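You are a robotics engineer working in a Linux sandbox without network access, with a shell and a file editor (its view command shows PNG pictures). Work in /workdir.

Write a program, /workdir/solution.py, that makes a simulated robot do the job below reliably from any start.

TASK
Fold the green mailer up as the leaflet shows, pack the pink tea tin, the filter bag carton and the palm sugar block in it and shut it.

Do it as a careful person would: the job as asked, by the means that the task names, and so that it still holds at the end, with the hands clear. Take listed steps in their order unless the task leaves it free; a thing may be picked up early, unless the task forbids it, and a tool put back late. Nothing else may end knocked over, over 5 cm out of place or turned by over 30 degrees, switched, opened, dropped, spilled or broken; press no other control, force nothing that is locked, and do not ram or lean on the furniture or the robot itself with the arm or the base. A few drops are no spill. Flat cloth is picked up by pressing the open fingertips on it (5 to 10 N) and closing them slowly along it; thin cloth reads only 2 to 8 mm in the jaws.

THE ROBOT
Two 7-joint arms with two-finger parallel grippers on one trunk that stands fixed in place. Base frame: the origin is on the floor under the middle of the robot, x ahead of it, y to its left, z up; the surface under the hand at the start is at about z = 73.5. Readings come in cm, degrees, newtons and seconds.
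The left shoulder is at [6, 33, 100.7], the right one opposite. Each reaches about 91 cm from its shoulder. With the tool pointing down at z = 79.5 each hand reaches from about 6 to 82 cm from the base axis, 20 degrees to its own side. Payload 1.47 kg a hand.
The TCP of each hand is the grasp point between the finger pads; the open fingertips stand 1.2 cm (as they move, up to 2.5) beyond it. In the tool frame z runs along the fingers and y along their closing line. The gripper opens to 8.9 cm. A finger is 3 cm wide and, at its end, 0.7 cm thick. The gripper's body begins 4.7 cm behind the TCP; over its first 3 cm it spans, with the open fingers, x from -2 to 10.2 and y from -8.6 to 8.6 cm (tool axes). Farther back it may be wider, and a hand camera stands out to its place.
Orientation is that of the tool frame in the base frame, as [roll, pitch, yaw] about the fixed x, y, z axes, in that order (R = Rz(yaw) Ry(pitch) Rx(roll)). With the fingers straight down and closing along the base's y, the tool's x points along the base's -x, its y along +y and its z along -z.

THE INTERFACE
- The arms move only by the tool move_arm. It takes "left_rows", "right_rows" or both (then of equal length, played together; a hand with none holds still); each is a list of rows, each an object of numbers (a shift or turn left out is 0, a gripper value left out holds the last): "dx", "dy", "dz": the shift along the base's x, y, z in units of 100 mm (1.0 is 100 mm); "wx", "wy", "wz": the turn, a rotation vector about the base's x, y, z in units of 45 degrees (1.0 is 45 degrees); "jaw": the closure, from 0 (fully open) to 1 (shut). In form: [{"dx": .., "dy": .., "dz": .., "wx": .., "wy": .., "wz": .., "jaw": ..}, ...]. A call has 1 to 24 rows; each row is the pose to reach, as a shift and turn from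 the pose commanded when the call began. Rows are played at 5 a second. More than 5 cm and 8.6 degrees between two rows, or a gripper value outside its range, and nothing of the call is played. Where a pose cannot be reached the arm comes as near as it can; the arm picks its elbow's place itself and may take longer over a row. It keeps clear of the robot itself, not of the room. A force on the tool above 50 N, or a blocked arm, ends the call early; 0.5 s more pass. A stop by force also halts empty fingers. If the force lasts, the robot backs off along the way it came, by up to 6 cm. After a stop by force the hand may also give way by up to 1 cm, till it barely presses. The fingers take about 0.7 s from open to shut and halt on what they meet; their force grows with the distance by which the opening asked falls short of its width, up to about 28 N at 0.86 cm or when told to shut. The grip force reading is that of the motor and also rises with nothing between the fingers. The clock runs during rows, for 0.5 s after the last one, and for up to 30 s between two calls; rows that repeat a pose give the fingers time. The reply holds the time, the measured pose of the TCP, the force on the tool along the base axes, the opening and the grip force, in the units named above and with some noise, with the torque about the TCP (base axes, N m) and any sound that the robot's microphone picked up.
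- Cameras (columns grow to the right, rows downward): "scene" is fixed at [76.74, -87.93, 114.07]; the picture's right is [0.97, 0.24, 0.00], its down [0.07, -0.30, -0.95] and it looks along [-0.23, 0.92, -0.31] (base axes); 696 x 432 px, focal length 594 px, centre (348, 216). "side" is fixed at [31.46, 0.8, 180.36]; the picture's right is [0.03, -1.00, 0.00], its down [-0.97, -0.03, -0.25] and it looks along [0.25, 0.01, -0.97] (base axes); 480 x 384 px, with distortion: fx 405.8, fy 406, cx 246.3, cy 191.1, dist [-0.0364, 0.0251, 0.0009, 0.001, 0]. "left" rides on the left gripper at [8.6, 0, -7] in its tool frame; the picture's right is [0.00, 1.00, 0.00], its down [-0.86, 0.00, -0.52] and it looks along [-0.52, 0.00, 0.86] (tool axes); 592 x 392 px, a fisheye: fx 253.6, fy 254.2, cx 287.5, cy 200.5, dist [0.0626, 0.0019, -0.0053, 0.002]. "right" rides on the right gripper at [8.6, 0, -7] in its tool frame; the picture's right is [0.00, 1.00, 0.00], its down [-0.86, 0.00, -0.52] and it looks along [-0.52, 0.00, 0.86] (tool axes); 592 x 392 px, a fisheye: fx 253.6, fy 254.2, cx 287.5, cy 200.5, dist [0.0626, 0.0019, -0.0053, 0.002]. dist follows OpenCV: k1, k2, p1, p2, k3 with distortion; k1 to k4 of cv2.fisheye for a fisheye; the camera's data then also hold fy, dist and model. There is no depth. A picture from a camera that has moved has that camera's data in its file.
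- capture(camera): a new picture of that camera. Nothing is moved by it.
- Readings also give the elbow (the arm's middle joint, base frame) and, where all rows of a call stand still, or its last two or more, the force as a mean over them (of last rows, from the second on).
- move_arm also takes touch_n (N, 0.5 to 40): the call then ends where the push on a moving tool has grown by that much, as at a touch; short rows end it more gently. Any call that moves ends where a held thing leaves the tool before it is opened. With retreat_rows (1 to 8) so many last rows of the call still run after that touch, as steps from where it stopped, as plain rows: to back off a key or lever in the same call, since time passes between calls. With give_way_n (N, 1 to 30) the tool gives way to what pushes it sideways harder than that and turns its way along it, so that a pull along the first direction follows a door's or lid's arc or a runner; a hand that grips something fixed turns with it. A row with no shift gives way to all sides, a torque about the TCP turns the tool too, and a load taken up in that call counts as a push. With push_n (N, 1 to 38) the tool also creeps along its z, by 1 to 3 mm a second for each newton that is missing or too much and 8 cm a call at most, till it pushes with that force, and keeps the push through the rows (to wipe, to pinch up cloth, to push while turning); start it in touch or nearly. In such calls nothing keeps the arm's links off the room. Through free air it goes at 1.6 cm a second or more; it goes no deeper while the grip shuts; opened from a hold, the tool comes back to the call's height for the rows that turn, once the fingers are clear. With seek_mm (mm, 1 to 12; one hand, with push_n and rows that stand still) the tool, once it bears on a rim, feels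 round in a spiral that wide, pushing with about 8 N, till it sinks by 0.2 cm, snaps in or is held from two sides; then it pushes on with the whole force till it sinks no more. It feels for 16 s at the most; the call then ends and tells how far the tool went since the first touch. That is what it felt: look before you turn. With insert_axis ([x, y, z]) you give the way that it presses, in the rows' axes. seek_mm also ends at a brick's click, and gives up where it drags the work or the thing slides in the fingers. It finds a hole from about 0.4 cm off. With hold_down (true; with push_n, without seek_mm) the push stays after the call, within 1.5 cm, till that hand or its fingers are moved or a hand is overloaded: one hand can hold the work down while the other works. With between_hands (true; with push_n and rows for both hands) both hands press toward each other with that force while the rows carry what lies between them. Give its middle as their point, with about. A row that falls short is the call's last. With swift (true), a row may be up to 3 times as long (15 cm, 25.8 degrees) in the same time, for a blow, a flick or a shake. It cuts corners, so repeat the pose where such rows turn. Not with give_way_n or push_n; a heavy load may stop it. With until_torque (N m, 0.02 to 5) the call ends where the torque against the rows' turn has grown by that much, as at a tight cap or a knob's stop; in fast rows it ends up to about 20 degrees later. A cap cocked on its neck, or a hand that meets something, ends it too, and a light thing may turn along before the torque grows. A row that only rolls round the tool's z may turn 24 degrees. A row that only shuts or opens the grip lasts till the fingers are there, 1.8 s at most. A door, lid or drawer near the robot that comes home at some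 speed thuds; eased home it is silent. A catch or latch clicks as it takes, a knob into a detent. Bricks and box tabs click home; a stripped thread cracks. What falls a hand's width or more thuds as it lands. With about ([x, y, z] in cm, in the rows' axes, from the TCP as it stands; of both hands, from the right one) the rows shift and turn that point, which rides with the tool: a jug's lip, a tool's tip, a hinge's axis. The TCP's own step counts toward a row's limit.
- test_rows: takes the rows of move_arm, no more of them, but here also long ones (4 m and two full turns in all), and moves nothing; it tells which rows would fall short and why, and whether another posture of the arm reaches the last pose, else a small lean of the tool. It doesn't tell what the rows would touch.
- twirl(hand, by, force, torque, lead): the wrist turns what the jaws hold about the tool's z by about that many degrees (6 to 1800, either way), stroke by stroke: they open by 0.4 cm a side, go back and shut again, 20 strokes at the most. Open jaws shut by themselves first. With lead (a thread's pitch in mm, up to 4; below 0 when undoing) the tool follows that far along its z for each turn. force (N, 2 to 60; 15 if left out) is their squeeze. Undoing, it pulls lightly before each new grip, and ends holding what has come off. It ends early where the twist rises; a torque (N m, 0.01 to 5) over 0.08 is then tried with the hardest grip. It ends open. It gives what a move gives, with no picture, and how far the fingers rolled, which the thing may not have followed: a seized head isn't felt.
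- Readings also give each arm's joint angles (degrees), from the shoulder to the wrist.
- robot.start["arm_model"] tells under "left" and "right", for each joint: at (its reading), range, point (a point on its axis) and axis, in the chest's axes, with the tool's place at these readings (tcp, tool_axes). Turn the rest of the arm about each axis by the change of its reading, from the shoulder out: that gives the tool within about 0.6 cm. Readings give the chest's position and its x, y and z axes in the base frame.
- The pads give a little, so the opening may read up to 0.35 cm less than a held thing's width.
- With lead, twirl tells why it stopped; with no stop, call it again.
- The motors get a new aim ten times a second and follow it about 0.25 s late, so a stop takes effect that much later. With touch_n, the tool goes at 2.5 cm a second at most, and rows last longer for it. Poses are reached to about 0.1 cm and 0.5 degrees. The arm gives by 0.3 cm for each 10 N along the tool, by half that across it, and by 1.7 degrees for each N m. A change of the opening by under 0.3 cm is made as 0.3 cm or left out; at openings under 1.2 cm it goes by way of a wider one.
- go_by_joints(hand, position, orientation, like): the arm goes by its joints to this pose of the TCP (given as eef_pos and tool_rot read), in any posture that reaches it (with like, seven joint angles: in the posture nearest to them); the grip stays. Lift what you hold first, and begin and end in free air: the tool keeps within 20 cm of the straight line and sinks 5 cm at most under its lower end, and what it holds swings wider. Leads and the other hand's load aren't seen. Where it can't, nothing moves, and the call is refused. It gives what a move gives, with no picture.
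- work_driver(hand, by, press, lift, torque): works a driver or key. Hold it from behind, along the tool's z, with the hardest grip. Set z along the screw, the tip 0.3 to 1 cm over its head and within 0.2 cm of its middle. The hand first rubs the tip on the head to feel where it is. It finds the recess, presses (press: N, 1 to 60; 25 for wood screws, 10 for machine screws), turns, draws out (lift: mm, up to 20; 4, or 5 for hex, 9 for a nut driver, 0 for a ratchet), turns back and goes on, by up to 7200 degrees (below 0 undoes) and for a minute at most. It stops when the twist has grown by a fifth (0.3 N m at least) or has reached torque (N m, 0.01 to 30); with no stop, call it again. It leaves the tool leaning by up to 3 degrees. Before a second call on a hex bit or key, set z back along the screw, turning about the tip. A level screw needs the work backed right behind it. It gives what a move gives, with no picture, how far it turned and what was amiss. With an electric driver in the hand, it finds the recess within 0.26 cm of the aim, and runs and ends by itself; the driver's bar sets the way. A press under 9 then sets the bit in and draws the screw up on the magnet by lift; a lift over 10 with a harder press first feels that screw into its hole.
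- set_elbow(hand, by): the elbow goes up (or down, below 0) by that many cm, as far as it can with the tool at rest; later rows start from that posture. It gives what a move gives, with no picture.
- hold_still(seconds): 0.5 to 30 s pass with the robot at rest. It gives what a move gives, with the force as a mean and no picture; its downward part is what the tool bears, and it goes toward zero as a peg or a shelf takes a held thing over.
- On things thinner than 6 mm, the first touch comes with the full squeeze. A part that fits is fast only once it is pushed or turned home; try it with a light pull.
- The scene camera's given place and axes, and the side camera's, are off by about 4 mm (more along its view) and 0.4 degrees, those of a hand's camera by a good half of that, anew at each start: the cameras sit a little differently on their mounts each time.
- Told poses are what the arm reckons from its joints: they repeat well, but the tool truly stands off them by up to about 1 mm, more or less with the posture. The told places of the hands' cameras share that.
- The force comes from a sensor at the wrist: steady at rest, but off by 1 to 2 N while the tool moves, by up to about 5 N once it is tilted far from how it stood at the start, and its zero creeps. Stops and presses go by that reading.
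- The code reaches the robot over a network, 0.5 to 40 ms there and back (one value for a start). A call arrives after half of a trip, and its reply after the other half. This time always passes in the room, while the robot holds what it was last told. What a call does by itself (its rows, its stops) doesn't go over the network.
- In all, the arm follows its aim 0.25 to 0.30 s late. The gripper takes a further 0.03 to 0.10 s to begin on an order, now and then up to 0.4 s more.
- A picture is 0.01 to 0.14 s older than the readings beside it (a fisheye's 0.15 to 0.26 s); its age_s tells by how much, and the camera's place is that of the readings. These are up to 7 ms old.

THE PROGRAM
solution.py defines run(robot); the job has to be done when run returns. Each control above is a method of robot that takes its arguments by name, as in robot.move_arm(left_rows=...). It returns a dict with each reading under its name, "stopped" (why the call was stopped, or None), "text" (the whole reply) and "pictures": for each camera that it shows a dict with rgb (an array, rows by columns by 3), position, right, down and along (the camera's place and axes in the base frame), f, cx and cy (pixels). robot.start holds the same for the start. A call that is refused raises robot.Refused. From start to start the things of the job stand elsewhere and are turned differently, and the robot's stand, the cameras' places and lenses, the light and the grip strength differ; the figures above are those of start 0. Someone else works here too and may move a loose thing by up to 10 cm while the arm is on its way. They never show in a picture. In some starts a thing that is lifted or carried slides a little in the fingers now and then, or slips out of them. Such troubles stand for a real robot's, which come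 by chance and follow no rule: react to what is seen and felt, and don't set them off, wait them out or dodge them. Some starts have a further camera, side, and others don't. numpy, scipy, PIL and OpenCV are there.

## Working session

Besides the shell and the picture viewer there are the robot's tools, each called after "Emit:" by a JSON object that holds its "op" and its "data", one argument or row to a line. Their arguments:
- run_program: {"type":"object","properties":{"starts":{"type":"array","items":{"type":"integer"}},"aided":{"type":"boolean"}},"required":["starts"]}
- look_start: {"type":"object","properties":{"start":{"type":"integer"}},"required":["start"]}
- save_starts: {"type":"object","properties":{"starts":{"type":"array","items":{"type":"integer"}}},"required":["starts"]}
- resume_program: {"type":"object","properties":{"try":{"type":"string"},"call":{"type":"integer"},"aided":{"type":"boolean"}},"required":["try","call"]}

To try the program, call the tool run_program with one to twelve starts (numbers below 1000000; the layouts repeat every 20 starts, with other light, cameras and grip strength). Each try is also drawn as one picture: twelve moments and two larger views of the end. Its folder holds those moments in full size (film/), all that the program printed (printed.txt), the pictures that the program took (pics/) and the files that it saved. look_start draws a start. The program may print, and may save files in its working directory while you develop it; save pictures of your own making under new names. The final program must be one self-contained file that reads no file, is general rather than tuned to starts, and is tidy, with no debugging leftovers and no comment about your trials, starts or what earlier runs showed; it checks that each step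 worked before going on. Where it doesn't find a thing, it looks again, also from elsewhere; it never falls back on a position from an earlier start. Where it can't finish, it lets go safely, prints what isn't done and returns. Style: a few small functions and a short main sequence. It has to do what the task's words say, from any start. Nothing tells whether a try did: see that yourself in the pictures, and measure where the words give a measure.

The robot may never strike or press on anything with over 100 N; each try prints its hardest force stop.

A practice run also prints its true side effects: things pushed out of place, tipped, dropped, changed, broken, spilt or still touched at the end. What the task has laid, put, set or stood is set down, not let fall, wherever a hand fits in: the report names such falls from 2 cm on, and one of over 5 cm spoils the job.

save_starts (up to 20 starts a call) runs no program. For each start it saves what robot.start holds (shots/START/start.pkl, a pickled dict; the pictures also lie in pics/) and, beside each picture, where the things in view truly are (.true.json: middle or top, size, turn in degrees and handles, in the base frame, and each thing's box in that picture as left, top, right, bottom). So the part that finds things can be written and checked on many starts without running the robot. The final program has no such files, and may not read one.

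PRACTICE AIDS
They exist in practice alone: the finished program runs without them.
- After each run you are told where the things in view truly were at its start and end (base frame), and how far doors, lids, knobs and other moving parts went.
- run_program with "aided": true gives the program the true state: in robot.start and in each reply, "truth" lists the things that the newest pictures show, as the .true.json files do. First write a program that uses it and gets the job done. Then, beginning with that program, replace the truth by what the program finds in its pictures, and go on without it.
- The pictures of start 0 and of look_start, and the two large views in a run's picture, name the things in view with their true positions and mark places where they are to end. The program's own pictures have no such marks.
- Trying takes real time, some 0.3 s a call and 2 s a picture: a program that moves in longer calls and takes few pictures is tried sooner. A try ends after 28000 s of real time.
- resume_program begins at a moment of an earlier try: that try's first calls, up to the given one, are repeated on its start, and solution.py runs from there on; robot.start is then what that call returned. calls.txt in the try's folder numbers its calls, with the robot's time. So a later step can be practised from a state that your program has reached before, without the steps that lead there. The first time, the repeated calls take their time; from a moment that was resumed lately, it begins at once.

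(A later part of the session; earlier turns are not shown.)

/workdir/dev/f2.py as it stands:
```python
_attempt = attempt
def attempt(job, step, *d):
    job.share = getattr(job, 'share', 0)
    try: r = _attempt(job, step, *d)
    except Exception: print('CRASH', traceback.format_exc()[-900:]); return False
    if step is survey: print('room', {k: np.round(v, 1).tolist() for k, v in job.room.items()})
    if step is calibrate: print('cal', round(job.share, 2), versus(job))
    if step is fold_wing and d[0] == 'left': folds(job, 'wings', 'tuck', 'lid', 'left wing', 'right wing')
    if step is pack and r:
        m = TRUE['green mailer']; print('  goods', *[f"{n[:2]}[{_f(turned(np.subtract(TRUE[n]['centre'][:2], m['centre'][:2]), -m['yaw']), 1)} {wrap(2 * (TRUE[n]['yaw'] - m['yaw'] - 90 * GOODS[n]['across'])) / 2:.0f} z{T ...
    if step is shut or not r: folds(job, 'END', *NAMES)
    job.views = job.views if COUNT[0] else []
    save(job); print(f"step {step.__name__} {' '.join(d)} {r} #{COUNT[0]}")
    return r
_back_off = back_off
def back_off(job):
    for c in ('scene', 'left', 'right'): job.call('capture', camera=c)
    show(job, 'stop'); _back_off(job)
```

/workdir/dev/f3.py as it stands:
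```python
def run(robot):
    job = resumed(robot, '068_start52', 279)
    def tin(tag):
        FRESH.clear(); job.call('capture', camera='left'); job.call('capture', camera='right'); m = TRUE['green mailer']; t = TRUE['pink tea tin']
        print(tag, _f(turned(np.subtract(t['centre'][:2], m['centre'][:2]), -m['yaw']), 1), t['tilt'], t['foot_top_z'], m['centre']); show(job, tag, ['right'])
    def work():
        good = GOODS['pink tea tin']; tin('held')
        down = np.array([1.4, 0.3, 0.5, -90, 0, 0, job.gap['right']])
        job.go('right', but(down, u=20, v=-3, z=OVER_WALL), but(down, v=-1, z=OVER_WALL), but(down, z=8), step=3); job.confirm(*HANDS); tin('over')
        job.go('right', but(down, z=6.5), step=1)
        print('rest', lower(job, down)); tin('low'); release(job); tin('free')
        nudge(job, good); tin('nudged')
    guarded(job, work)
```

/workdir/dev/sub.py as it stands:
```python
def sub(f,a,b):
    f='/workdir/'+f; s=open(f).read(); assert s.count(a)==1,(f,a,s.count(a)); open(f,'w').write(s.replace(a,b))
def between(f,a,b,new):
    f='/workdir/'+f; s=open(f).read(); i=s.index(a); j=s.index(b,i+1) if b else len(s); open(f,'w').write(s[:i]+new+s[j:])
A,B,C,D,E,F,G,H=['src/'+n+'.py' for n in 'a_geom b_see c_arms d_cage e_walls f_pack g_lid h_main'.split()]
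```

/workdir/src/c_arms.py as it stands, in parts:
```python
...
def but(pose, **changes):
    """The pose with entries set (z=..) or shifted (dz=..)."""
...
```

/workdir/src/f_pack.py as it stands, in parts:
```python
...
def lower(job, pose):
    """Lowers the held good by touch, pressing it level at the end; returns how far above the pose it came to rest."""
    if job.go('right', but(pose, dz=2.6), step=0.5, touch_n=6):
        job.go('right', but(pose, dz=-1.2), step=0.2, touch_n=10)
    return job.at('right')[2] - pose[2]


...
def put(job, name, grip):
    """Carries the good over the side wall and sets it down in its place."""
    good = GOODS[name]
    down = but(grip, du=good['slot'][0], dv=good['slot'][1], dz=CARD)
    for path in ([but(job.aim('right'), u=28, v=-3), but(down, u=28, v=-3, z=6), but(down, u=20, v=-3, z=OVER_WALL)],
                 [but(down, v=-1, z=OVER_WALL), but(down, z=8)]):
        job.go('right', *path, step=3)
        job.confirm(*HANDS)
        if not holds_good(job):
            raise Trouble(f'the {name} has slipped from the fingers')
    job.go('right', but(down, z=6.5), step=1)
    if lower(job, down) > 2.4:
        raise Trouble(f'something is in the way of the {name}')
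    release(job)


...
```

```bash
cd /workdir && cat src/e_walls.py src/g_lid.py src/h_main.py; cat dev/spy.py; cat dev/lgn.sh dev/mk2.sh
```

```text
# ---------------------------------------------------------------- front and back wall

def stand_by(job, left, right, unsure=()):
    """Raises both hands, brings them over the given places (u, v, heading) and looks at the mailer."""
    places, job.unsure = dict(zip(HANDS, (left, right))), unsure
    job.rise(*HANDS)
    for hand in sorted(HANDS, key=lambda hand: np.linalg.norm(job.at(hand)[:2] - places[other(hand)][:2])):
        job.enter(hand, *places[hand])
    job.locate(*HANDS, unsure=unsure)


def presser(u, v, heading):
    """Open fingers on flat card, leaning away so that the other hand has room."""
    return np.r_[u, v, CARD + 1.55 * sin(25), heading, turned([25, 0], heading), OPEN]


def under(crease, heading, angle, radius, lean):
    """The closed fingers bearing from outside on a wall that stands at an angle."""
    out = turned([1, 0], heading)
    return np.r_[crease + out * (radius * cos(angle) + 0.15 * sin(angle) + 1.55 * cos(lean)),
                 0.15 + radius * sin(angle) - 0.15 * cos(angle) - 1.55 * sin(lean), heading, out * lean, 0]


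def lean_on_edge(job, hand, point, heading, force, gap=0):
    """Feels the table beside an edge of the flat card, then presses the fingers' side against the edge."""
    out = turned([1, 0], heading)
    pose = np.r_[point + out * 2.5, 4, heading, 0, 0, gap]
    job.go(hand, pose, but(pose, z=0.6))
    job.go(hand, but(pose, z=-0.6), step=0.2, touch_n=2)
    floor = job.at(hand)[2]
    job.go(hand, *[but(pose, z=floor + 0.12)] * 2)
    if job.go(hand, np.r_[point + out * 0.5, floor + 0.12, pose[3:]], step=0.15, touch_n=2):
        raise Trouble('the edge of the card is not felt')
    pose = np.r_[job.at(hand)[:2] + out * 0.1, floor - 0.03, pose[3:]]
    job.go(hand, pose)
    missing = force
    for _ in range(5):
        pose[:2] -= out * missing / 13
        job.go(hand, pose, pose, pose, step=0.4)
        missing = force - job.force(hand)[:2] @ out
        if missing < 0.07 * force:
            break
    return pose


def check_fold(job, name, least, held=False):
    job.locate(*HANDS, unsure=[name], held=held)
    if job.seen[name] < least:
        raise Trouble(f'the {name} panel does not stay up')


def raise_front(job):
    """Lifts the front wall's edge by friction, gets under it and bends it well past upright, as it springs back."""
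    if job.folds.get('front', 0) < 20:
        line_up(job)
    stand_by(job, (-2.5, 14, 90), (-2.5, -16, -90), unsure=['front'])
    job.move({'left': [[-2.5, 6, 12, 90, 0, 25, OPEN]], 'right': [[-2.5, -17, 14, -90, 0, 0, 0]]})
    job.hold('left', presser(-2.5, 2.7, 90), 25)
    job.confirm('right')
    if job.seen['front'] < 20:
        pose, angles = lean_on_edge(job, 'right', np.array([-2.5, -12.2]), -90, 15.5), np.arange(4, 69, 4)
        ease = np.interp(angles, [20, 45, 70], [0, 0.2, 0.5])
        job.go('right', *[but(pose, dv=6.3 * (1 - cos(a)) - e, dz=6.3 * sin(a) + 0.05 - 0.7 * e) for a, e in zip(angles, ease)])
        job.go('right', but(job.aim('right'), dv=-1.2, dz=0.7), but(job.aim('right'), dv=-6), step=1)
        job.folds['front'] = 33
        check_fold(job, 'front', 18, held=True)
    arc = [under(np.array([-2.5, -5.9]), -90, a, np.interp(a, [90, 130], [4.3, 5.2]), 25)
           for a in (*np.linspace(25, 140, 11), 146, 152, 157, 135, 120, 105, 97, 90, 83, 70)]
    job.go('right', but(arc[0], dv=-3.5), *arc[:14])
    job.wait(6)
    job.go('right', *arc[14:], but(arc[-1], dv=-3, dz=6))
    job.unhold('left')
    job.folds.update({'front': 90, 'left front ear': -20, 'right front ear': -20})
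    job.rise(*HANDS)
    check_fold(job, 'front', 80)


def pry_lid(job):
    """Lifts the tuck's edge a little by friction with one finger, then slips the other finger under it as a ramp."""
    pose = but(lean_on_edge(job, 'left', np.array([-3.2, 29.5]), 96, 5, gap=3), dv=-0.3, dz=3.7)
    job.go('left', pose, step=0.6)
    corner = pose[:3] + [*turned([-1.55, 2.1], 96), 0]
    dipped = swung(pose, [0, 20, 0], corner)
    ramp = swung(dipped, [-30, 0, 0], corner)
    job.go('left', dipped, ramp, swung(ramp, -10 * np.array([0, sin(30), cos(30)]), corner), turn=5)


def raise_back(job):
    """Does the same with the back wall, which is lifted by way of the lid."""
    slide(job, wall_place(job))
    stand_by(job, (-5, 28, 96), (-18, -2, 180), unsure=['back'])
    job.move({'left': [[-3.5, 34, 14, 96, 0, 0, 3]], 'right': [but(presser(-17.5, 0, 180), dz=9)]})
    job.confirm(*HANDS)
    job.hold('right', presser(-17.5, 0, 180), 22)
    job.confirm('left')
    job.folds.setdefault('lid', 0)
    crease = np.array([-3, 5.9])
    arc = [under(crease, 90, a, np.interp(a, [10, 50, 90, 105, 118, 130], [22.4, 21, 21, 15, 9, 5.2]), np.interp(a, [60, 100], [35, 25]))
           for a in (5.5, *range(10, 91, 10), 97, 105, 112, 118, 124, 130, 138, 144, 150, 155, 160)]
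    if job.seen['back'] + 0.7 * job.seen.get('lid', 0) < 8:
        pry_lid(job)
    else:
        job.go('left', but(arc[0], dv=4, dz=5), but(arc[0], dv=3.5), arc[0])
    job.go('left', *arc[1:3])
    job.folds.update(back=12, lid=10)
    check_fold(job, 'back', 6, held=True)
    job.go('left', *arc[3:])
    job.wait(6)
    arc = [under(crease, 90, a, 5.2, 30) for a in (140, 128, 116, 108, 101, 95, 90, 85, 80)]
    job.go('left', *arc, but(arc[-1], dv=6, dz=6))
    job.unhold('right')
    job.folds.update({'back': 89, 'lid': 0, 'left back ear': -20, 'right back ear': -20})
    job.rise(*HANDS)
    check_fold(job, 'back', 80)


# ---------------------------------------------------------------- side walls

BACK_EAR = [(19, 2, 10, 40, 0), (18, 11, 5, 40, 7), (13.6, 11, 1.7, 40, 7), (13.6, 6.9, 1.7, 40, 7), (13.5, 5, 1.7, 39, 0),
            (12.9, 3.4, 1.8, 37, -8), (10.8, 2.3, 2.3, 36, -17), (8, 2.8, 2.8, 26, -18), (6.4, 3.8, 3, 20, -20), (6.1, 4.3, 3, 18, -22)]
BACK_EAR_OUT = [(6.6, 3.5, 3, 20, -20), (8, 2.6, 3, 22, -18), (9.8, 2.2, 3, 22, -18), (11.5, 2, 3, 22, -16), (12.5, 0, 8, 20, -8)]
FRONT_EAR = [(13.6, -10.8, 8, 8, 0)] + [(u, v, 2.3, 8, 0) for u, v in (
    (13.6, -10.8), (14, -6.5), (13.6, -4), (12.2, -2.4), (9.6, -1.9), (7.8, -2.2), (6.8, -2.9))]
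FRONT_EAR_OUT = [(7.8, -2.2, 2.3, 8, 0), (9.6, -1.9, 2.3, 8, 0), (11.5, -1.9, 2.3, 8, 0), (13, -2, 8, 8, 0)]
ROLL_OVER = [(19.9, 4.8, 25, -15), (18.2, 7, 20, -20), (15.2, 9, 12, -25), (12, 10, 5), (9.8, 9.9, 3), (7.7, 9.6), (6, 8.9), (4.9, 8.3)]
ROLL_ASTRIDE = [(5.5, 8.2, 2.2), (6.5, 8.2, 4.4), (7.4, 8.2, 6.2), (8.05, 8.1, 7.2), (8.05, 7, 7.2)]
ROLL_DOWN = [(8, 6.2, 6.8), (7.45, 5.8, 5.2), (7.5, 4.6, 4.9), (7.5, 3.2, 4.8), (7.5, 1.8, 4.7)]


def grip_front(job, hand, pose):
    """Takes the upright front wall between the jaws."""
    pose = but(pose, gap=4)
    job.go(hand, but(pose, z=12, dv=-1), but(pose, z=9, dv=-1))
    job.confirm(*HANDS)
    job.go(hand, but(pose, z=7.5, dv=-1), but(pose, dv=-0.6), but(pose, gap=0), but(pose, gap=0))
    job.sync(hand)


def let_go(job, hand):
    job.sync(hand)
    pose = but(job.at(hand), gap=3.5)
    job.go(hand, pose, pose, but(pose, z=10))


def steady(job, hand):
    """Holds the mailer by its front wall, leaning out of the other hand's way."""
    grip_front(job, hand, sided(hand, [4, -6, 3.2, 0, 25, 0, 0]))
    job.locate(*HANDS, held=True)


def slide(job, goal):
    """Slides the mailer by its front wall: away from the board first, then round, then home."""
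    if is_at(job, goal):
        return
    overview(job)
    job.enter('left', -3, -8, 0)
    grip_front(job, 'left', [-3, -6, 3.2, 0, 0, 0, 0])
    held, start = but(job.at('left'), dz=0.1), job.frame
    aside = np.r_[start[0], max(start[1], goal[1]), goal[2] + wrap(start[2] - goal[2]), start[3]]
    frames = [*np.linspace(aside, np.r_[min(start[0], goal[0]), aside[1], goal[2:]], 12), goal]
    job.go('left', *[job.within(frame, held) for frame in frames], step=2.5)
    job.frame = goal
    let_go(job, 'left')


def side_place(job):
    """Where the sides are rolled: lid away from the robot, the right flap clear of the board."""
    room = job.room
    return np.array([max(min(48, room['far'] - 18), room['near'] + 8), max(room['board'] + 28, 15), -90, job.frame[3]])


def fold_ear(job, hand, way_in, way_out):
    """Sweeps an ear round, well past square, with the closed fingers low, where the wall behind it does not give."""
    way_in, way_out = ([sided(hand, [u, v, z, 0, *lean, 0]) for u, v, z, *lean in way] for way in (way_in, way_out))
    job.go(hand, *way_in[:3])
    job.go(hand, *way_in[3:], step=2.5)
    job.wait(4)
    job.go(hand, *way_out, step=2)


def right_back_wall(job, hand):
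    """Pushes the back wall upright again, from behind the wing, so that its ear lies low enough for the roll."""
    arc = [[12, 5.9 + 14 * cos(a) + 1.7 / sin(a), 14 * sin(a), 90, 45, 0, 0] for a in (62, 70, 78, 84, 89, 93, 93, 91, 88, 85, 81, 77)]
    path = [[19, 0, 12, 90, 45, 0, 0], but(arc[0], du=7), *arc, but(arc[-1], du=7), [21, 0, 12, 45, 30, 0, 0]]
    job.go(hand, *[sided(hand, pose) for pose in path])


def roll_side(job, hand):
    """Gets under the side flap while the other hand tips the box, and rolls it over the ears."""
    def at(u, z, lean_u=0, lean_v=-28, gap=0):
        return sided(hand, [u, 0, z, 90, lean_u, lean_v, gap])
    side, held = 1 if hand == 'right' else -1, job.aim(other(hand))
    u, z = turned([held[0] + 9.3 * side, held[2]], 7.5 * side)
    job.move({hand: [at(25.5, 7, 30, -10), at(25, 1.3, 30, -10)], other(hand): [held, but(held, u=u - 9.3 * side, z=z, dlean_u=-7.5 * side)]})
    job.go(hand, at(21.7, 1.4, 30, -10), step=1.5)
    job.move({hand: [at(21.1, 2.6, 30, -10)], other(hand): [held]}, turn=3)
    job.go(hand, *[at(*point) for point in ROLL_OVER], step=1.5)
    job.go(hand, *[at(u, z, gap=gap) for u, z, gap in ROLL_ASTRIDE], step=0.6)
    if not job.go(hand, *[at(u, z, gap=gap) for u, z, gap in ROLL_DOWN], step=0.7, touch_n=25):
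        raise Trouble('the inner wall does not go down')
    job.heard = ''
    job.go(hand, *[at(min(9.575 - gap / 2, 9), 2, gap=gap) for gap in (4, 3.4, 2.8, 2.3, 1.8, 1.3, 0)], step=0.06)
    job.go(hand, at(8.97, 1.8, gap=3), at(8.97, 1.8, gap=3), but(at(8.97, 9.5, gap=3), v=-1), at(8.6, 9), at(8.6, 7.7))
    job.go(hand, at(8.6, 6.1), at(8.6, 6.1), step=0.2, touch_n=26)
    job.go(hand, but(at(9, 10), v=-3))
    if 'click' not in job.heard:
        raise Trouble(f'the tabs of the {hand} wall did not click home')
    job.latched.update(dict.fromkeys(['front', 'back', *(f'{hand} {name}' for name in ('front ear', 'back ear', 'outer', 'top', 'inner'))], 90))


def take_sides(job, hand, place):
    """Brings the working hand over a place on its own side, and has the other one hold the front wall."""
    places = {hand: place, other(hand): (8, -7, 0)}
    stand_by(job, *[sided(h, [*places[h][:2], 0, places[h][2], 0, 0, 0])[[0, 1, 3]] for h in HANDS])
    steady(job, other(hand))


def close_side(job, hand):
    slide(job, side_place(job))
    take_sides(job, hand, (18, -4, 0))
    fold_ear(job, hand, BACK_EAR, BACK_EAR_OUT)
    fold_ear(job, hand, FRONT_EAR, FRONT_EAR_OUT)
    job.folds.update({f'{hand} front ear': 85, f'{hand} back ear': 85})
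    if not job.latched:
        right_back_wall(job, hand)
    job.locate(*HANDS, held=True)
    roll_side(job, hand)
    let_go(job, other(hand))


# ---------------------------------------------------------------- shutting

LID_CREASE, TUCK_CREASE, LID_LENGTH = np.array([6.0, 6.45]), np.array([6.0, 17.92]), 11.47


def tipped(pose, angle, about):
    """The pose swung forward about the line along u through the point (v, z)."""
    return swung(pose, [angle, 0, 0], np.r_[0, about])


def crease_tuck(job):
    """Grips the tuck flap and bends it forward, while the lid leans back to keep the hand upright."""
    take_sides(job, 'right', (14, 3, 0))
    shut_jaws, open_jaws = (np.array([3, 6.15, 20.1, 0, 35, 0, gap]) for gap in (0, 5))

    def bent(pose, lid, tuck):
        return tipped(tipped(pose, tuck, TUCK_CREASE), lid, LID_CREASE)
    job.go('right', but(open_jaws, du=8 * sin(35), dz=8 * cos(35)), open_jaws, shut_jaws, shut_jaws)
    job.go('right', *[bent(shut_jaws, *angles) for angles in np.linspace((0, 0), (-35, 110), 21)[1:]])
    job.wait(4)
    job.go('right', *[bent(shut_jaws, *angles) for angles in np.linspace((-35, 110), (-8, 66), 7)])
    job.go('right', *[bent(pose, -8, 66) for pose in (open_jaws, open_jaws, but(open_jaws, du=9, dz=3))], [20, 3, 24, 10, 30, -10, 0])
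    job.folds.update(tuck=61, lid=-7)
    let_go(job, 'left')


def fold_wing(job, hand):
    """Sweeps a wing of the lid round, well past square."""
    take_sides(job, hand, (22, 8, 20))

    def at(angle, back=0):
        heading = np.interp(angle, [0, 70, 155], [25, -20, -62])
        pose = [*([8.2, 6] + turned([4, 0.95 + back], -angle)), 12.3, heading, *turned([55, 0], heading), 0]
        return tipped(pose, job.folds['lid'], LID_CREASE)
    job.go(hand, *[sided(hand, pose) for pose in (but(at(0, 2.5), du=6, dz=3), at(0, 2.5), *map(at, range(0, 151, 10)), at(156), at(161))])
    job.wait(5)
    job.go(hand, *[sided(hand, pose) for pose in (*map(at, (140, 125, 110, 95, 80)), but(at(80), du=5, dz=2))])
    job.folds[f'{hand} wing'] = 88
    let_go(job, other(hand))


def over_corner(lid, gap=8.8, lean=0, tuck=None):
    """Open jaws astride the corner of lid and tuck: one finger behind the lid, the other on the tuck if its angle is given."""
    rear = LID_CREASE + turned([0.15, LID_LENGTH - 3], lid)
    if tuck:
        chord = rear - LID_CREASE - turned([0, LID_LENGTH], lid) - turned([0.15, 3], lid + tuck)
        gap, lean = np.linalg.norm(chord), bearing(chord)
    tip = rear - turned([gap / 2, 0], lean)
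    return tipped([4.5, tip[0], tip[1] + 1.55 * sin(15), 180, -15, 0, gap], lean, tip)


def shut(job):
    """Lowers the lid, curls the tuck in behind the front wall and presses the lid home."""
    stand_by(job, (-12, 2, 180), (16, -3, 0), unsure=['lid'])
    first = min(job.seen['lid'] - 10, 45)
    job.go('right', [13, -1, 13, 0, 25, 0, OPEN])
    job.confirm(*HANDS)
    job.hold('right', [10.35, 0, 6.2, 0, 25, 0, OPEN], 18)
    job.locate(*HANDS, held=True)
    arc = [over_corner(lid, lean=np.interp(lid, [0, 45], [-10, 0])) for lid in np.linspace(first, 55, 14)]
    job.go('left', but(arc[0], z=25), *arc)
    job.go('left', *[over_corner(55, tuck=tuck) for tuck in (65, 75, 85, 95, 104, 112)])
    job.go('left', *[over_corner(lid, tuck=112) for lid in (58, 61, 64, 68)], over_corner(68, 6, 15), over_corner(72, 7))
    job.go('left', *[over_corner(lid, 7) for lid in (75, 78, 81, 84, 86, 88, 90, 91, 92)])
    job.wait(5)
    job.go('left', but(job.aim('left'), dz=1), but(job.aim('left'), dz=8), step=1)
    job.unhold('right')
    job.folds.update(lid=91, tuck=88)
    stand_by(job, (-14, -3, 180), (14, -3, 0), unsure=['lid'])
    if job.seen['lid'] < 85:
        raise Trouble('the lid is not shut')


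# ---------------------------------------------------------------- the job

def back_off(job):
    """Sets a held good down, lets go of the mailer and lifts both hands clear."""
    job.sync(*HANDS)
    if holds_good(job):
        lay_aside(job)
    job.carried = 0
    job.move({hand: [but(job.at(hand), gap=max(job.reply[hand + '_opening'], 3.5))] * 2 for hand in HANDS})
    job.rise(*HANDS)


def attempt(job, step, *details):
    """Does a step; after trouble it backs off, looks for the mailer anew and tries again."""
    for count in range(8):
        try:
            if count:
                overview(job, (0, -8, 8)[(count - 1) % 3], job.unsure)
            step(job, *details)
            return True
        except Trouble as trouble:
            print(f'{step.__name__}: {trouble}')
        with contextlib.suppress(Trouble):
            back_off(job)
    return False


def run(robot):
    job = Job(robot)
    steps = [('find the mailer', survey), ('line the blank up', calibrate), ('raise the front wall', raise_front), ('raise the back wall', raise_back),
             *[(f'close the {hand} side', close_side, hand) for hand in HANDS], *[(f'pack the {name}', pack, name) for name in GOODS],
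             ('crease the tuck', crease_tuck), *[(f'fold the {hand} wing', fold_wing, hand) for hand in HANDS[::-1]], ('shut the lid', shut)]
    for done, (_, *step) in enumerate(steps):
        if not attempt(job, *step):
            print('Not done:', ', '.join(step[0] for step in steps[done:]))
            return
    print('The mailer is folded, packed and shut.')


# ---- development overlay
import builtins, traceback, pickle
def print(*a):
    with open('log.txt', 'a') as f: f.write(' '.join(str(x) for x in a) + '\n')
TRUE = {}; FRESH = set(); COUNT = [0]
NAMES = {'front': 'front wall', 'back': 'back wall', 'lid': 'lid', 'tuck': 'tuck flap'}
for _h in HANDS:
    for _a, _b in (('front ear', 'front ear'), ('back ear', 'back ear'), ('wing', 'lid wing'), ('outer', 'outer wall'), ('top', 'wall top'), ('inner', 'inner wall')): NAMES[f'{_h} {_a}'] = f'{_h} {_b}'
def _ab(k): return k if ' ' not in k else ''.join(w[0] for w in k.split()).upper()
_vinit = View.__init__
def _vi(s, *a): _vinit(s, *a); s.args = a
View.__init__ = _vi
_call = Arms.call
def call(s, name, **kw):
    r = _call(s, name, **kw); COUNT[0] += 1
    for t in r.get('truth') or []:
        TRUE[t['name'].replace('green mailer ', '')] = t; FRESH.add(t['name'].replace('green mailer ', ''))
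    for l in r['text'].split('\n'):
        if not l.startswith(('left_', 'right_', 'time', 'chest', 'taken', 'stops so far')) and 'joints allow' not in l and 'as much as was asked' not in l and 'touch' not in l and 'out of reach' not in l and 'passed its limit' not in l and ('left the tool' not in l or s.carried):
            print('   !', COUNT[0], name, l[:170])
    for h in HANDS:
        if np.linalg.norm(r[h + '_force']) > 38: print(f"   f {COUNT[0]} {h[0]} [{_f(s.at(h)[:3])}] F[{_f(s.force(h), 0)}] M[{_f(r[h + '_moment'], 1)}] o{r[h + '_opening']}")
    return r
Arms.call = call
def _f(v, n=2): return ','.join(f'{x:.{n}f}' for x in v)
def versus(s):
    m = TRUE.get('green mailer'); o = ''
    if m and 'green mailer' in FRESH: o = f"err[{_f(turned(s.frame[:2] - m['centre'][:2], -s.frame[2]))} {wrap(s.frame[2] - m['yaw']):.1f}]" + (f" tilt{m['tilt']}" if m['tilt'] else '')
    for k, n in NAMES.items():
        t = TRUE[n]['now'] if n in FRESH else None; e = s.seen.get(k, 0)
        if k in getattr(s, 'tell', ()) or (t is not None and abs(t - e) > 5): o += f" {_ab(k)}={e:.0f}/{t}"
    return o
_locate = Job.locate
def locate(s, *hands, **kw):
    FRESH.clear(); s.tell = kw.get('unsure', ()); who = traceback.extract_stack()[-2].name
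    try: return _locate(s, *hands, **kw)
    finally:
        print(f"#{COUNT[0]} {s.reply['time']:.0f}s {who} [{_f(s.frame[:3], 1)}] q{s.share:.2f} {versus(s)}")
        save(s)
def save(s):
    pickle.dump({**{k: v for k, v in s.__dict__.items() if k not in ('robot', 'views') and not callable(v)}, 'shots': [v.args for v in s.views], 'reply': {k: v for k, v in s.reply.items() if k != 'pictures'}, 'truth': TRUE}, open(f'st_{COUNT[0]:03d}.pkl', 'wb'))
Job.locate = locate
def show(s, tag, hands=HANDS):
    print(f"#{COUNT[0]} {s.reply['time']:.0f}s {tag}", *[f"{h[0].upper()}[{_f(s.at(h)[:3])}] F[{_f(s.force(h), 1)}]" for h in hands])
_init = Trouble.__init__
def _tinit(s, *a):
    _init(s, *a); print('   TROUBLE', COUNT[0], a[0].replace('a move fell short: ', '').replace('approached as far as the arm can', '')[:95], '<', *[f'{f.name}:{f.lineno}' for f in traceback.extract_stack()[-5:-1][::-1] if f.name not in ('move', 'go', 'locate', 'attempt', 'run')])
Trouble.__init__ = _tinit
_find_good, _match_good, SCORES = find_good, match_good, []
def match_good(*a):
    r = _match_good(*a); SCORES.append(r[0]); return r
def find_good(view, state, good, around, reach, **kw):
    SCORES.clear(); f = _find_good(view, state, good, around, reach, **kw); q = _f([max(SCORES[i:i + 2]) for i in range(0, len(SCORES), 2)]); n = [k for k in GOODS if GOODS[k] is good][0]; t = TRUE.get(n)
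    print(f'#{COUNT[0]} good', n[:6], q, 'none' if f is None else _f(np.r_[f[:2] - t['centre'][:2], wrap(2 * (f[2] - t['yaw'])) / 2, f[3] - t['foot_top_z'][0]], 1) if t else 'seen', t and (t['centre'], t['tilt']))
    return f
def resumed(robot, run, call, count=None):
    import glob
    S = pickle.load(open(glob.glob(f'/workdir/runs/{run}/st_{call:03d}.pkl')[0], 'rb')); TRUE.update(S.pop('truth')); S.pop('shots', 0); COUNT[0] = count or call
    robot.start = {**S.get('reply', {}), 'chest position': [0, 0, 100.7], **robot.start}
    job = Job(robot); job.__dict__.update(S); job.share = 0
    return job
def folds(job, tag, *names):
    FRESH.clear()
    for c in ('scene', 'left'): job.call('capture', camera=c)
    print('  ', tag, *[f"{_ab(k)}={TRUE[NAMES[k]]['now']}" for k in names if NAMES[k] in FRESH])
def guarded(job, work):
    try: work()
    except Trouble:
        for c in ('scene', 'left', 'right'): job.robot.capture(camera=c)
        show(job, 'stop')
    except Exception: print(traceback.format_exc()[-600:])
#!/bin/bash
cd /workdir; date +%T; for d in $(ls -d runs/* | sort -V | tail -${1:-1}); do echo "== $d"; cat $d/log.txt 2>/dev/null | grep -E "${2:-.}" | cut -c1-${3:-200}; done
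#!/bin/bash
cd /workdir; cat src/[a-z]_*.py "$@" > solution.py; python3 -m py_compile solution.py; date +%T
```

```bash
cd /workdir && python3 - <<'E'
exec(open('dev/sub.py').read())
sub(F,"but(pose, dz=2.6), step=0.5, touch_n=6","but(pose, dz=3.4), step=0.5, touch_n=6")
sub(F,"if lower(job, down) > 2.4:","if lower(job, down) > 3.3:")
E
dev/mk2.sh dev/spy.py dev/f3.py
```

```text
19:53:12
```

Emit:
{"op": "resume_program", "data": {
  "try": "068_start52",
  "call": 279,
  "aided": true
}}

```text
start 52: the program ran to its end; ended at 494 s after 21 calls; force stops 0; side effects: none; picture: runs/072_start52/film.png
truly, at the start (base frame, cm): green mailer middle [49.6, 13.2, 73.6], turned 67.0 degrees; pink tea tin middle [60.2, -12.9, 75.4], turned -179.0 degrees; green mailer inside top [49.2, 13.4, 73.8], turned 67.0 degrees; filter bag carton middle [59.7, -21.8, 75.3], turned 172.0 degrees; palm sugar block middle [59.2, -30.8, 75.3], turned 180.0 degrees; green mailer back wall middle [41.2, 16.8, 73.6], turned to -0.0 degrees (shut 90.0, open 0.0); green mailer left back ear middle [36.8, 6.1, 73.6], turned to 0.0 degrees (shut 90.0, open 0.0); green mailer left outer wall middle [44.6, 1.7, 73.6], turned to -0.0 degrees (shut 90.0, open 0.0); green mailer lid middle [33.1, 20.3, 73.6], turned to -0.0 degrees (shut 90.0, open 0.0); green mailer front wall middle [57.8, 9.6, 73.6], turned to 0.0 degrees (shut 90.0, open 0.0); green mailer right back ear middle [46.0, 27.4, 73.6], turned to 0.0 degrees (shut 90.0, open 0.0); green mailer left wall top middle [43.2, -1.5, 73.6], turned to 0.0 degrees (shut 90.0, open 0.0); green mailer right outer wall middle [54.5, 24.7, 73.6], turned to -0.0 degrees (shut 90.0, open 0.0); green mailer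 left lid wing middle [28.8, 10.7, 73.6], turned to 0.0 degrees (shut 90.0, open 0.0); green mailer left front ear middle [53.1, -1.0, 73.6], turned to -0.0 degrees (shut 90.0, open 0.0); green mailer left inner wall middle [41.9, -4.6, 73.6], turned to 0.0 degrees (shut 90.0, open 0.0)
truly, at the end (base frame, cm): green mailer middle [48.5, 20.2, 73.6], turned -91.0 degrees; pink tea tin middle [51.5, 18.6, 74.8], turned -91.0 degrees; green mailer inside top [48.9, 20.2, 73.8], turned -91.0 degrees; filter bag carton middle [59.7, -21.8, 75.3], turned 172.0 degrees; palm sugar block middle [48.9, 25.5, 74.7], turned -1.0 degrees; green mailer lid middle [54.7, 20.1, 85.7], turned to -1.5 degrees (shut 90.0, open 0.0); green mailer front wall middle [42.6, 20.3, 76.8], turned to 89.9 degrees (shut 90.0, open 0.0); green mailer right wall top middle [48.3, 11.2, 80.0], turned to 90.3 degrees (shut 90.0, open 0.0); green mailer right inner wall middle [48.3, 11.6, 76.8], turned to 89.0 degrees (shut 90.0, open 0.0); green mailer left wall top middle [48.7, 29.2, 79.9], turned to 93.5 degrees (shut 90.0, open 0.0); green mailer right outer wall middle [48.3, 10.9, 76.8], turned to 89.6 degrees (shut 90.0, open 0.0); green mailer tuck flap middle [55.0, 20.1, 94.2], turned to 0.8 degrees (shut 90.0, open 0.0); green mailer back wall middle [54.4, 20.1, 76.8], turned to 89.4 degrees (shut 90.0, open 0.0); green mailer right lid wing middle [54.5, 9.6, 85.8], turned to -1.4 degrees (shut 90.0, open 0.0); green mailer left inner wall middle [48.7, 28.9, 76.8], turned to 85.8 degrees (shut 90.0, open 0.0); green mailer left outer wall middle [48.7, 29.6, 76.8], turned to 89.6 degrees (shut 90.0, open 0.0)
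truly, parts that move: green mailer back wall turns from 90 (shut) to 0 (open) degrees: -0 at the start, -0 to 89.4 on the way, 89.4 at the end; green mailer left back ear turns from 90 (shut) to 0 (open) degrees: 0 at the start, 0 to 0 on the way, 0 at the end; green mailer left outer wall turns from 90 (shut) to 0 (open) degrees: -0 at the start, -0 to 89.6 on the way, 89.6 at the end; green mailer lid turns from 90 (shut) to 0 (open) degrees: -0 at the start, -1.5 to -0 on the way, -1.5 at the end; green mailer front wall turns from 90 (shut) to 0 (open) degrees: 0 at the start, 0 to 89.9 on the way, 89.9 at the end; green mailer right back ear turns from 90 (shut) to 0 (open) degrees: 0 at the start, 0 to 0 on the way, 0 at the end; green mailer left wall top turns from 90 (shut) to 0 (open) degrees: 0 at the start, 0 to 93.5 on the way, 93.5 at the end; green mailer right outer wall turns from 90 (shut) to 0 (open) degrees: -0 at the start, -0 to 89.6 on the way, 89.6 at the end
```

```bash
cd /workdir && dev/lgn.sh 1
```

```text
19:53:46
== runs/072_start52
held 20.1,-0.9 30 [80.0, 84.3] [48.5, 20.2, 73.6]
#281 477s held R[20.12,-2.95,9.57] F[0.1,-0.4,-0.7]
#284 480s confirm [48.4,20.3,-91.2] q0.87 err[-0.06,-0.05 -0.2]
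over 1.4,2.1 30 [78.5, 82.8] [48.5, 20.2, 73.6]
#286 480s over R[1.38,0.61,8.03] F[-0.1,-0.5,-0.5]
rest 2.769080262387206
low 1.4,2.0 27 [73.9, 78.0] [48.5, 20.2, 73.6]
#291 486s low R[1.38,0.41,3.27] F[0.4,-0.3,-0.1]
free 1.5,1.4 0 [73.8, 75.8] [48.5, 20.2, 73.6]
#294 487s free R[1.49,0.35,8.25] F[-0.2,-0.3,-0.6]
nudged 1.5,3.0 0 [73.8, 75.8] [48.5, 20.2, 73.6]
#300 494s nudged R[1.49,-3.08,9.95] F[-0.2,-0.2,-0.1]
```

```bash
cd /workdir && rm -rf /tmp/src_072 && cp -r src /tmp/src_072 && dev/mk2.sh dev/spy.py dev/f2.py
```

```text
19:53:54
```

Emit:
{"op": "run_program", "data": {
  "starts": [69,70,71,72,73,74,75,76,77,78,79,80],
  "aided": true
}}

```text
start 69: the program ran to its end; ended at 448 s after 326 calls; force stops 0; side effects: none; picture: runs/073_start69/film.png
truly, at the start (base frame, cm): green mailer middle [58.9, 20.8, 73.6], turned -62.0 degrees; pink tea tin middle [66.2, -11.4, 75.4], turned -179.0 degrees; green mailer inside top [59.2, 21.0, 73.8], turned -62.0 degrees; filter bag carton middle [65.8, -20.3, 75.3], turned 172.0 degrees; palm sugar block middle [65.4, -29.3, 75.3], turned -180.0 degrees; green mailer left front ear middle [45.5, 26.7, 73.6], turned to -0.0 degrees (shut 90.0, open 0.0); green mailer front wall middle [50.9, 16.5, 73.6], turned to 0.0 degrees (shut 90.0, open 0.0); order board middle [65.8, -20.3, 73.9], turned 177.0 degrees; green mailer left outer wall middle [52.9, 31.8, 73.6], turned to -0.0 degrees (shut 90.0, open 0.0); green mailer left wall top middle [51.3, 34.8, 73.6], turned to 0.0 degrees (shut 90.0, open 0.0); green mailer left inner wall middle [49.6, 37.8, 73.6], turned to 0.0 degrees (shut 90.0, open 0.0); green mailer right front ear middle [56.6, 6.3, 73.6], turned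 to -0.0 degrees (shut 90.0, open 0.0); green mailer left back ear middle [61.2, 35.2, 73.6], turned to 0.0 degrees (shut 90.0, open 0.0); green mailer back wall middle [66.8, 25.1, 73.6], turned to -0.0 degrees (shut 90.0, open 0.0); green mailer right outer wall middle [64.8, 9.8, 73.6], turned to -0.0 degrees (shut 90.0, open 0.0); green mailer right inner wall middle [68.1, 3.7, 73.6], turned to 0.0 degrees (shut 90.0, open 0.0)
truly, at the end (base frame, cm): green mailer middle [51.7, 20.9, 73.6], turned -92.0 degrees; pink tea tin middle [66.2, -11.4, 75.4], turned -179.0 degrees; green mailer inside top [52.1, 20.9, 73.8], turned -92.0 degrees; filter bag carton middle [65.8, -20.3, 75.3], turned 172.0 degrees; palm sugar block middle [65.4, -29.3, 75.3], turned -180.0 degrees; green mailer tuck flap middle [61.8, 20.6, 93.8], turned to 0.8 degrees (shut 90.0, open 0.0); green mailer left lid wing middle [60.4, 31.2, 85.5], turned to 1.2 degrees (shut 90.0, open 0.0); green mailer lid middle [60.1, 20.7, 85.4], turned to 0.2 degrees (shut 90.0, open 0.0); green mailer right lid wing middle [59.8, 10.1, 85.5], turned to 0.0 degrees (shut 90.0, open 0.0); green mailer left inner wall middle [52.0, 31.1, 80.1], turned to 63.4 degrees (shut 90.0, open 0.0); green mailer left wall top middle [52.1, 34.2, 78.9], turned to 49.8 degrees (shut 90.0, open 0.0); green mailer front wall middle [45.7, 21.1, 76.8], turned to 87.6 degrees (shut 90.0, open 0.0); green mailer right front ear middle [44.6, 9.6, 76.6], turned to -17.3 degrees (shut 90.0, open 0.0); green mailer left front ear middle [48.6, 30.1, 76.8], turned to 87.4 degrees (shut 90.0, open 0.0); green mailer left outer wall middle [52.0, 32.3, 76.1], turned to 50.8 degrees (shut 90.0, open 0.0); green mailer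 left back ear middle [55.9, 30.0, 77.1], turned to 86.5 degrees (shut 90.0, open 0.0)
truly, parts that move: green mailer left front ear turns from 90 (shut) to 0 (open) degrees: -0 at the start, -38.8 to 152.5 on the way, 87.4 at the end; green mailer front wall turns from 90 (shut) to 0 (open) degrees: 0 at the start, 0 to 149.6 on the way, 87.6 at the end; green mailer left outer wall turns from 90 (shut) to 0 (open) degrees: -0 at the start, -0.2 to 90.4 on the way, 50.8 at the end; green mailer left wall top turns from 90 (shut) to 0 (open) degrees: 0 at the start, -0.5 to 90.7 on the way, 49.8 at the end; green mailer left inner wall turns from 90 (shut) to 0 (open) degrees: 0 at the start, 0 to 111.2 on the way, 63.4 at the end; green mailer right front ear turns from 90 (shut) to 0 (open) degrees: -0 at the start, -38.8 to 0.2 on the way, -17.3 at the end; green mailer left back ear turns from 90 (shut) to 0 (open) degrees: 0 at the start, -38.9 to 153.1 on the way, 86.5 at the end; green mailer back wall turns from 90 (shut) to 0 (open) degrees: -0 at the start, -0 to 151.2 on the way, 78.1 at the end

start 70: the program ran to its end; ended at 739 s after 435 calls; force stops 1, the hardest at 50 N; side effects: none; picture: runs/073_start70/film.png
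truly, at the start (base frame, cm): green mailer middle [44.9, 34.2, 73.6], turned -133.0 degrees; pink tea tin middle [61.7, -3.6, 75.4], turned 163.0 degrees; green mailer inside top [45.2, 34.0, 73.8], turned -133.0 degrees; filter bag carton middle [58.5, -12.0, 75.3], turned 154.0 degrees; palm sugar block middle [55.3, -20.5, 75.3], turned 162.0 degrees; green mailer right back ear middle [43.6, 19.7, 73.6], turned to 0.0 degrees (shut 90.0, open 0.0); green mailer right outer wall middle [36.5, 25.1, 73.6], turned to -0.0 degrees (shut 90.0, open 0.0); green mailer right wall top middle [34.1, 22.5, 73.6], turned to 0.0 degrees (shut 90.0, open 0.0); green mailer back wall middle [51.6, 28.1, 73.6], turned to -0.0 degrees (shut 90.0, open 0.0); green mailer right inner wall middle [31.8, 20.0, 73.6], turned to 0.0 degrees (shut 90.0, open 0.0); green mailer right lid wing middle [51.0, 14.3, 73.6], turned to 0.0 degrees (shut 90.0, open 0.0); green mailer right front ear middle [30.5, 31.8, 73.6], turned to -0.0 degrees (shut 90.0, open 0.0); green mailer lid middle [58.1, 22.1, 73.6], turned to -0.0 degrees (shut 90.0, open 0.0); green mailer front wall middle [38.3, 40.4, 73.6], turned to 0.0 degrees (shut 90.0, open 0.0); green mailer left back ear middle [59.4, 36.7, 73.6], turned to 0.0 degrees (shut 90.0, open 0.0); green mailer left outer wall middle [53.4, 43.4, 73.6], turned to -0.0 degrees (shut 90.0, open 0.0)
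truly, at the end (base frame, cm): green mailer middle [48.2, 18.9, 73.6], turned -90.0 degrees; pink tea tin middle [51.2, 17.4, 74.8], turned -91.0 degrees; filter bag carton middle [46.0, 17.5, 74.7], turned -89.0 degrees; palm sugar block middle [48.6, 24.4, 74.7], turned -179.0 degrees; green mailer right wall top middle [48.2, 9.9, 80.0], turned to 86.6 degrees (shut 90.0, open 0.0); green mailer left wall top middle [48.3, 27.9, 79.9], turned to 93.0 degrees (shut 90.0, open 0.0); green mailer right lid wing middle [48.2, 10.7, 77.5], turned to 91.4 degrees (shut 90.0, open 0.0); green mailer right outer wall middle [48.2, 9.5, 76.8], turned to 89.6 degrees (shut 90.0, open 0.0); green mailer right front ear middle [44.8, 9.9, 76.7], turned to 89.5 degrees (shut 90.0, open 0.0); green mailer right inner wall middle [48.2, 10.2, 76.9], turned to 92.7 degrees (shut 90.0, open 0.0); green mailer left lid wing middle [48.3, 27.1, 77.5], turned to 90.3 degrees (shut 90.0, open 0.0); green mailer lid middle [48.2, 18.9, 79.8], turned to 90.4 degrees (shut 90.0, open 0.0); green mailer left front ear middle [44.9, 27.9, 76.7], turned to 89.5 degrees (shut 90.0, open 0.0); green mailer left outer wall middle [48.3, 28.2, 76.8], turned to 89.6 degrees (shut 90.0, open 0.0); green mailer left inner wall middle [48.2, 27.5, 76.8], turned to 86.4 degrees (shut 90.0, open 0.0); green mailer left back ear middle [51.5, 27.9, 76.6], turned to 89.5 degrees (shut 90.0, open 0.0)
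truly, parts that move: green mailer right back ear turns from 90 (shut) to 0 (open) degrees: 0 at the start, -47.5 to 160.2 on the way, 89.5 at the end; green mailer right outer wall turns from 90 (shut) to 0 (open) degrees: -0 at the start, -0 to 90.4 on the way, 89.6 at the end; green mailer right wall top turns from 90 (shut) to 0 (open) degrees: 0 at the start, -0.1 to 98.6 on the way, 86.6 at the end; green mailer back wall turns from 90 (shut) to 0 (open) degrees: -0 at the start, -0 to 153.4 on the way, 91.2 at the end; green mailer right inner wall turns from 90 (shut) to 0 (open) degrees: 0 at the start, 0 to 109.6 on the way, 92.7 at the end; green mailer right lid wing turns from 90 (shut) to 0 (open) degrees: 0 at the start, -1.7 to 156.7 on the way, 91.4 at the end; green mailer right front ear turns from 90 (shut) to 0 (open) degrees: -0 at the start, -38.6 to 150.9 on the way, 89.5 at the end; green mailer lid turns from 90 (shut) to 0 (open) degrees: -0 at the start, -27 to 90.4 on the way, 90.4 at the end

start 71: the program ran to its end; ended at 685 s after 412 calls; force stops 0; side effects: none; picture: runs/073_start71/film.png
truly, at the start (base frame, cm): green mailer middle [60.5, 26.4, 73.6], turned -99.0 degrees; pink tea tin middle [56.9, -26.9, 75.4], turned 3.0 degrees; green mailer inside top [60.9, 26.3, 73.8], turned -99.0 degrees; filter bag carton middle [57.1, -17.9, 75.3], turned -6.0 degrees; palm sugar block middle [57.3, -8.9, 75.3], turned 2.0 degrees; order board middle [57.1, -17.9, 73.9], turned -1.0 degrees; green mailer right front ear middle [49.8, 16.4, 73.6], turned to -0.0 degrees (shut 90.0, open 0.0); green mailer front wall middle [51.6, 27.8, 73.6], turned to 0.0 degrees (shut 90.0, open 0.0); green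 mailer right outer wall middle [58.5, 14.0, 73.6], turned to -0.0 degrees (shut 90.0, open 0.0); green mailer right inner wall middle [57.3, 7.2, 73.6], turned to 0.0 degrees (shut 90.0, open 0.0); green mailer right wall top middle [57.9, 10.6, 73.6], turned to 0.0 degrees (shut 90.0, open 0.0); green mailer left front ear middle [53.6, 39.3, 73.6], turned to -0.0 degrees (shut 90.0, open 0.0); green mailer left outer wall middle [62.6, 38.7, 73.6], turned to -0.0 degrees (shut 90.0, open 0.0); green mailer right back ear middle [67.4, 13.4, 73.6], turned to 0.0 degrees (shut 90.0, open 0.0); green mailer back wall middle [69.5, 24.9, 73.6], turned to -0.0 degrees (shut 90.0, open 0.0)
truly, at the end (base frame, cm): green mailer middle [50.3, 16.7, 73.6], turned -90.0 degrees; pink tea tin middle [56.9, -26.9, 75.4], turned 3.0 degrees; green mailer inside top [50.7, 16.7, 73.8], turned -90.0 degrees; filter bag carton middle [57.1, -17.9, 75.3], turned -6.0 degrees; palm sugar block middle [49.5, -10.7, 75.0], turned 2.0 degrees; green mailer left lid wing middle [56.3, 27.2, 85.8], turned to 1.3 degrees (shut 90.0, open 0.0); green mailer tuck flap middle [56.4, 16.7, 94.2], turned to 0.7 degrees (shut 90.0, open 0.0); green mailer left wall top middle [50.4, 25.7, 79.9], turned to 93.4 degrees (shut 90.0, open 0.0); green mailer lid middle [56.3, 16.7, 85.7], turned to -0.6 degrees (shut 90.0, open 0.0); green mailer right lid wing middle [56.4, 6.1, 85.8], turned to -1.4 degrees (shut 90.0, open 0.0); green mailer left outer wall middle [50.4, 26.0, 76.8], turned to 89.6 degrees (shut 90.0, open 0.0); green mailer left front ear middle [47.1, 25.7, 76.7], turned to 89.5 degrees (shut 90.0, open 0.0); green mailer left inner wall middle [50.4, 25.3, 76.8], turned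 to 86.0 degrees (shut 90.0, open 0.0); green mailer left back ear middle [53.6, 25.7, 76.7], turned to 89.5 degrees (shut 90.0, open 0.0); green mailer right wall top middle [50.3, 7.7, 80.0], turned to 85.2 degrees (shut 90.0, open 0.0); green mailer front wall middle [44.4, 16.7, 76.8], turned to 90.2 degrees (shut 90.0, open 0.0)
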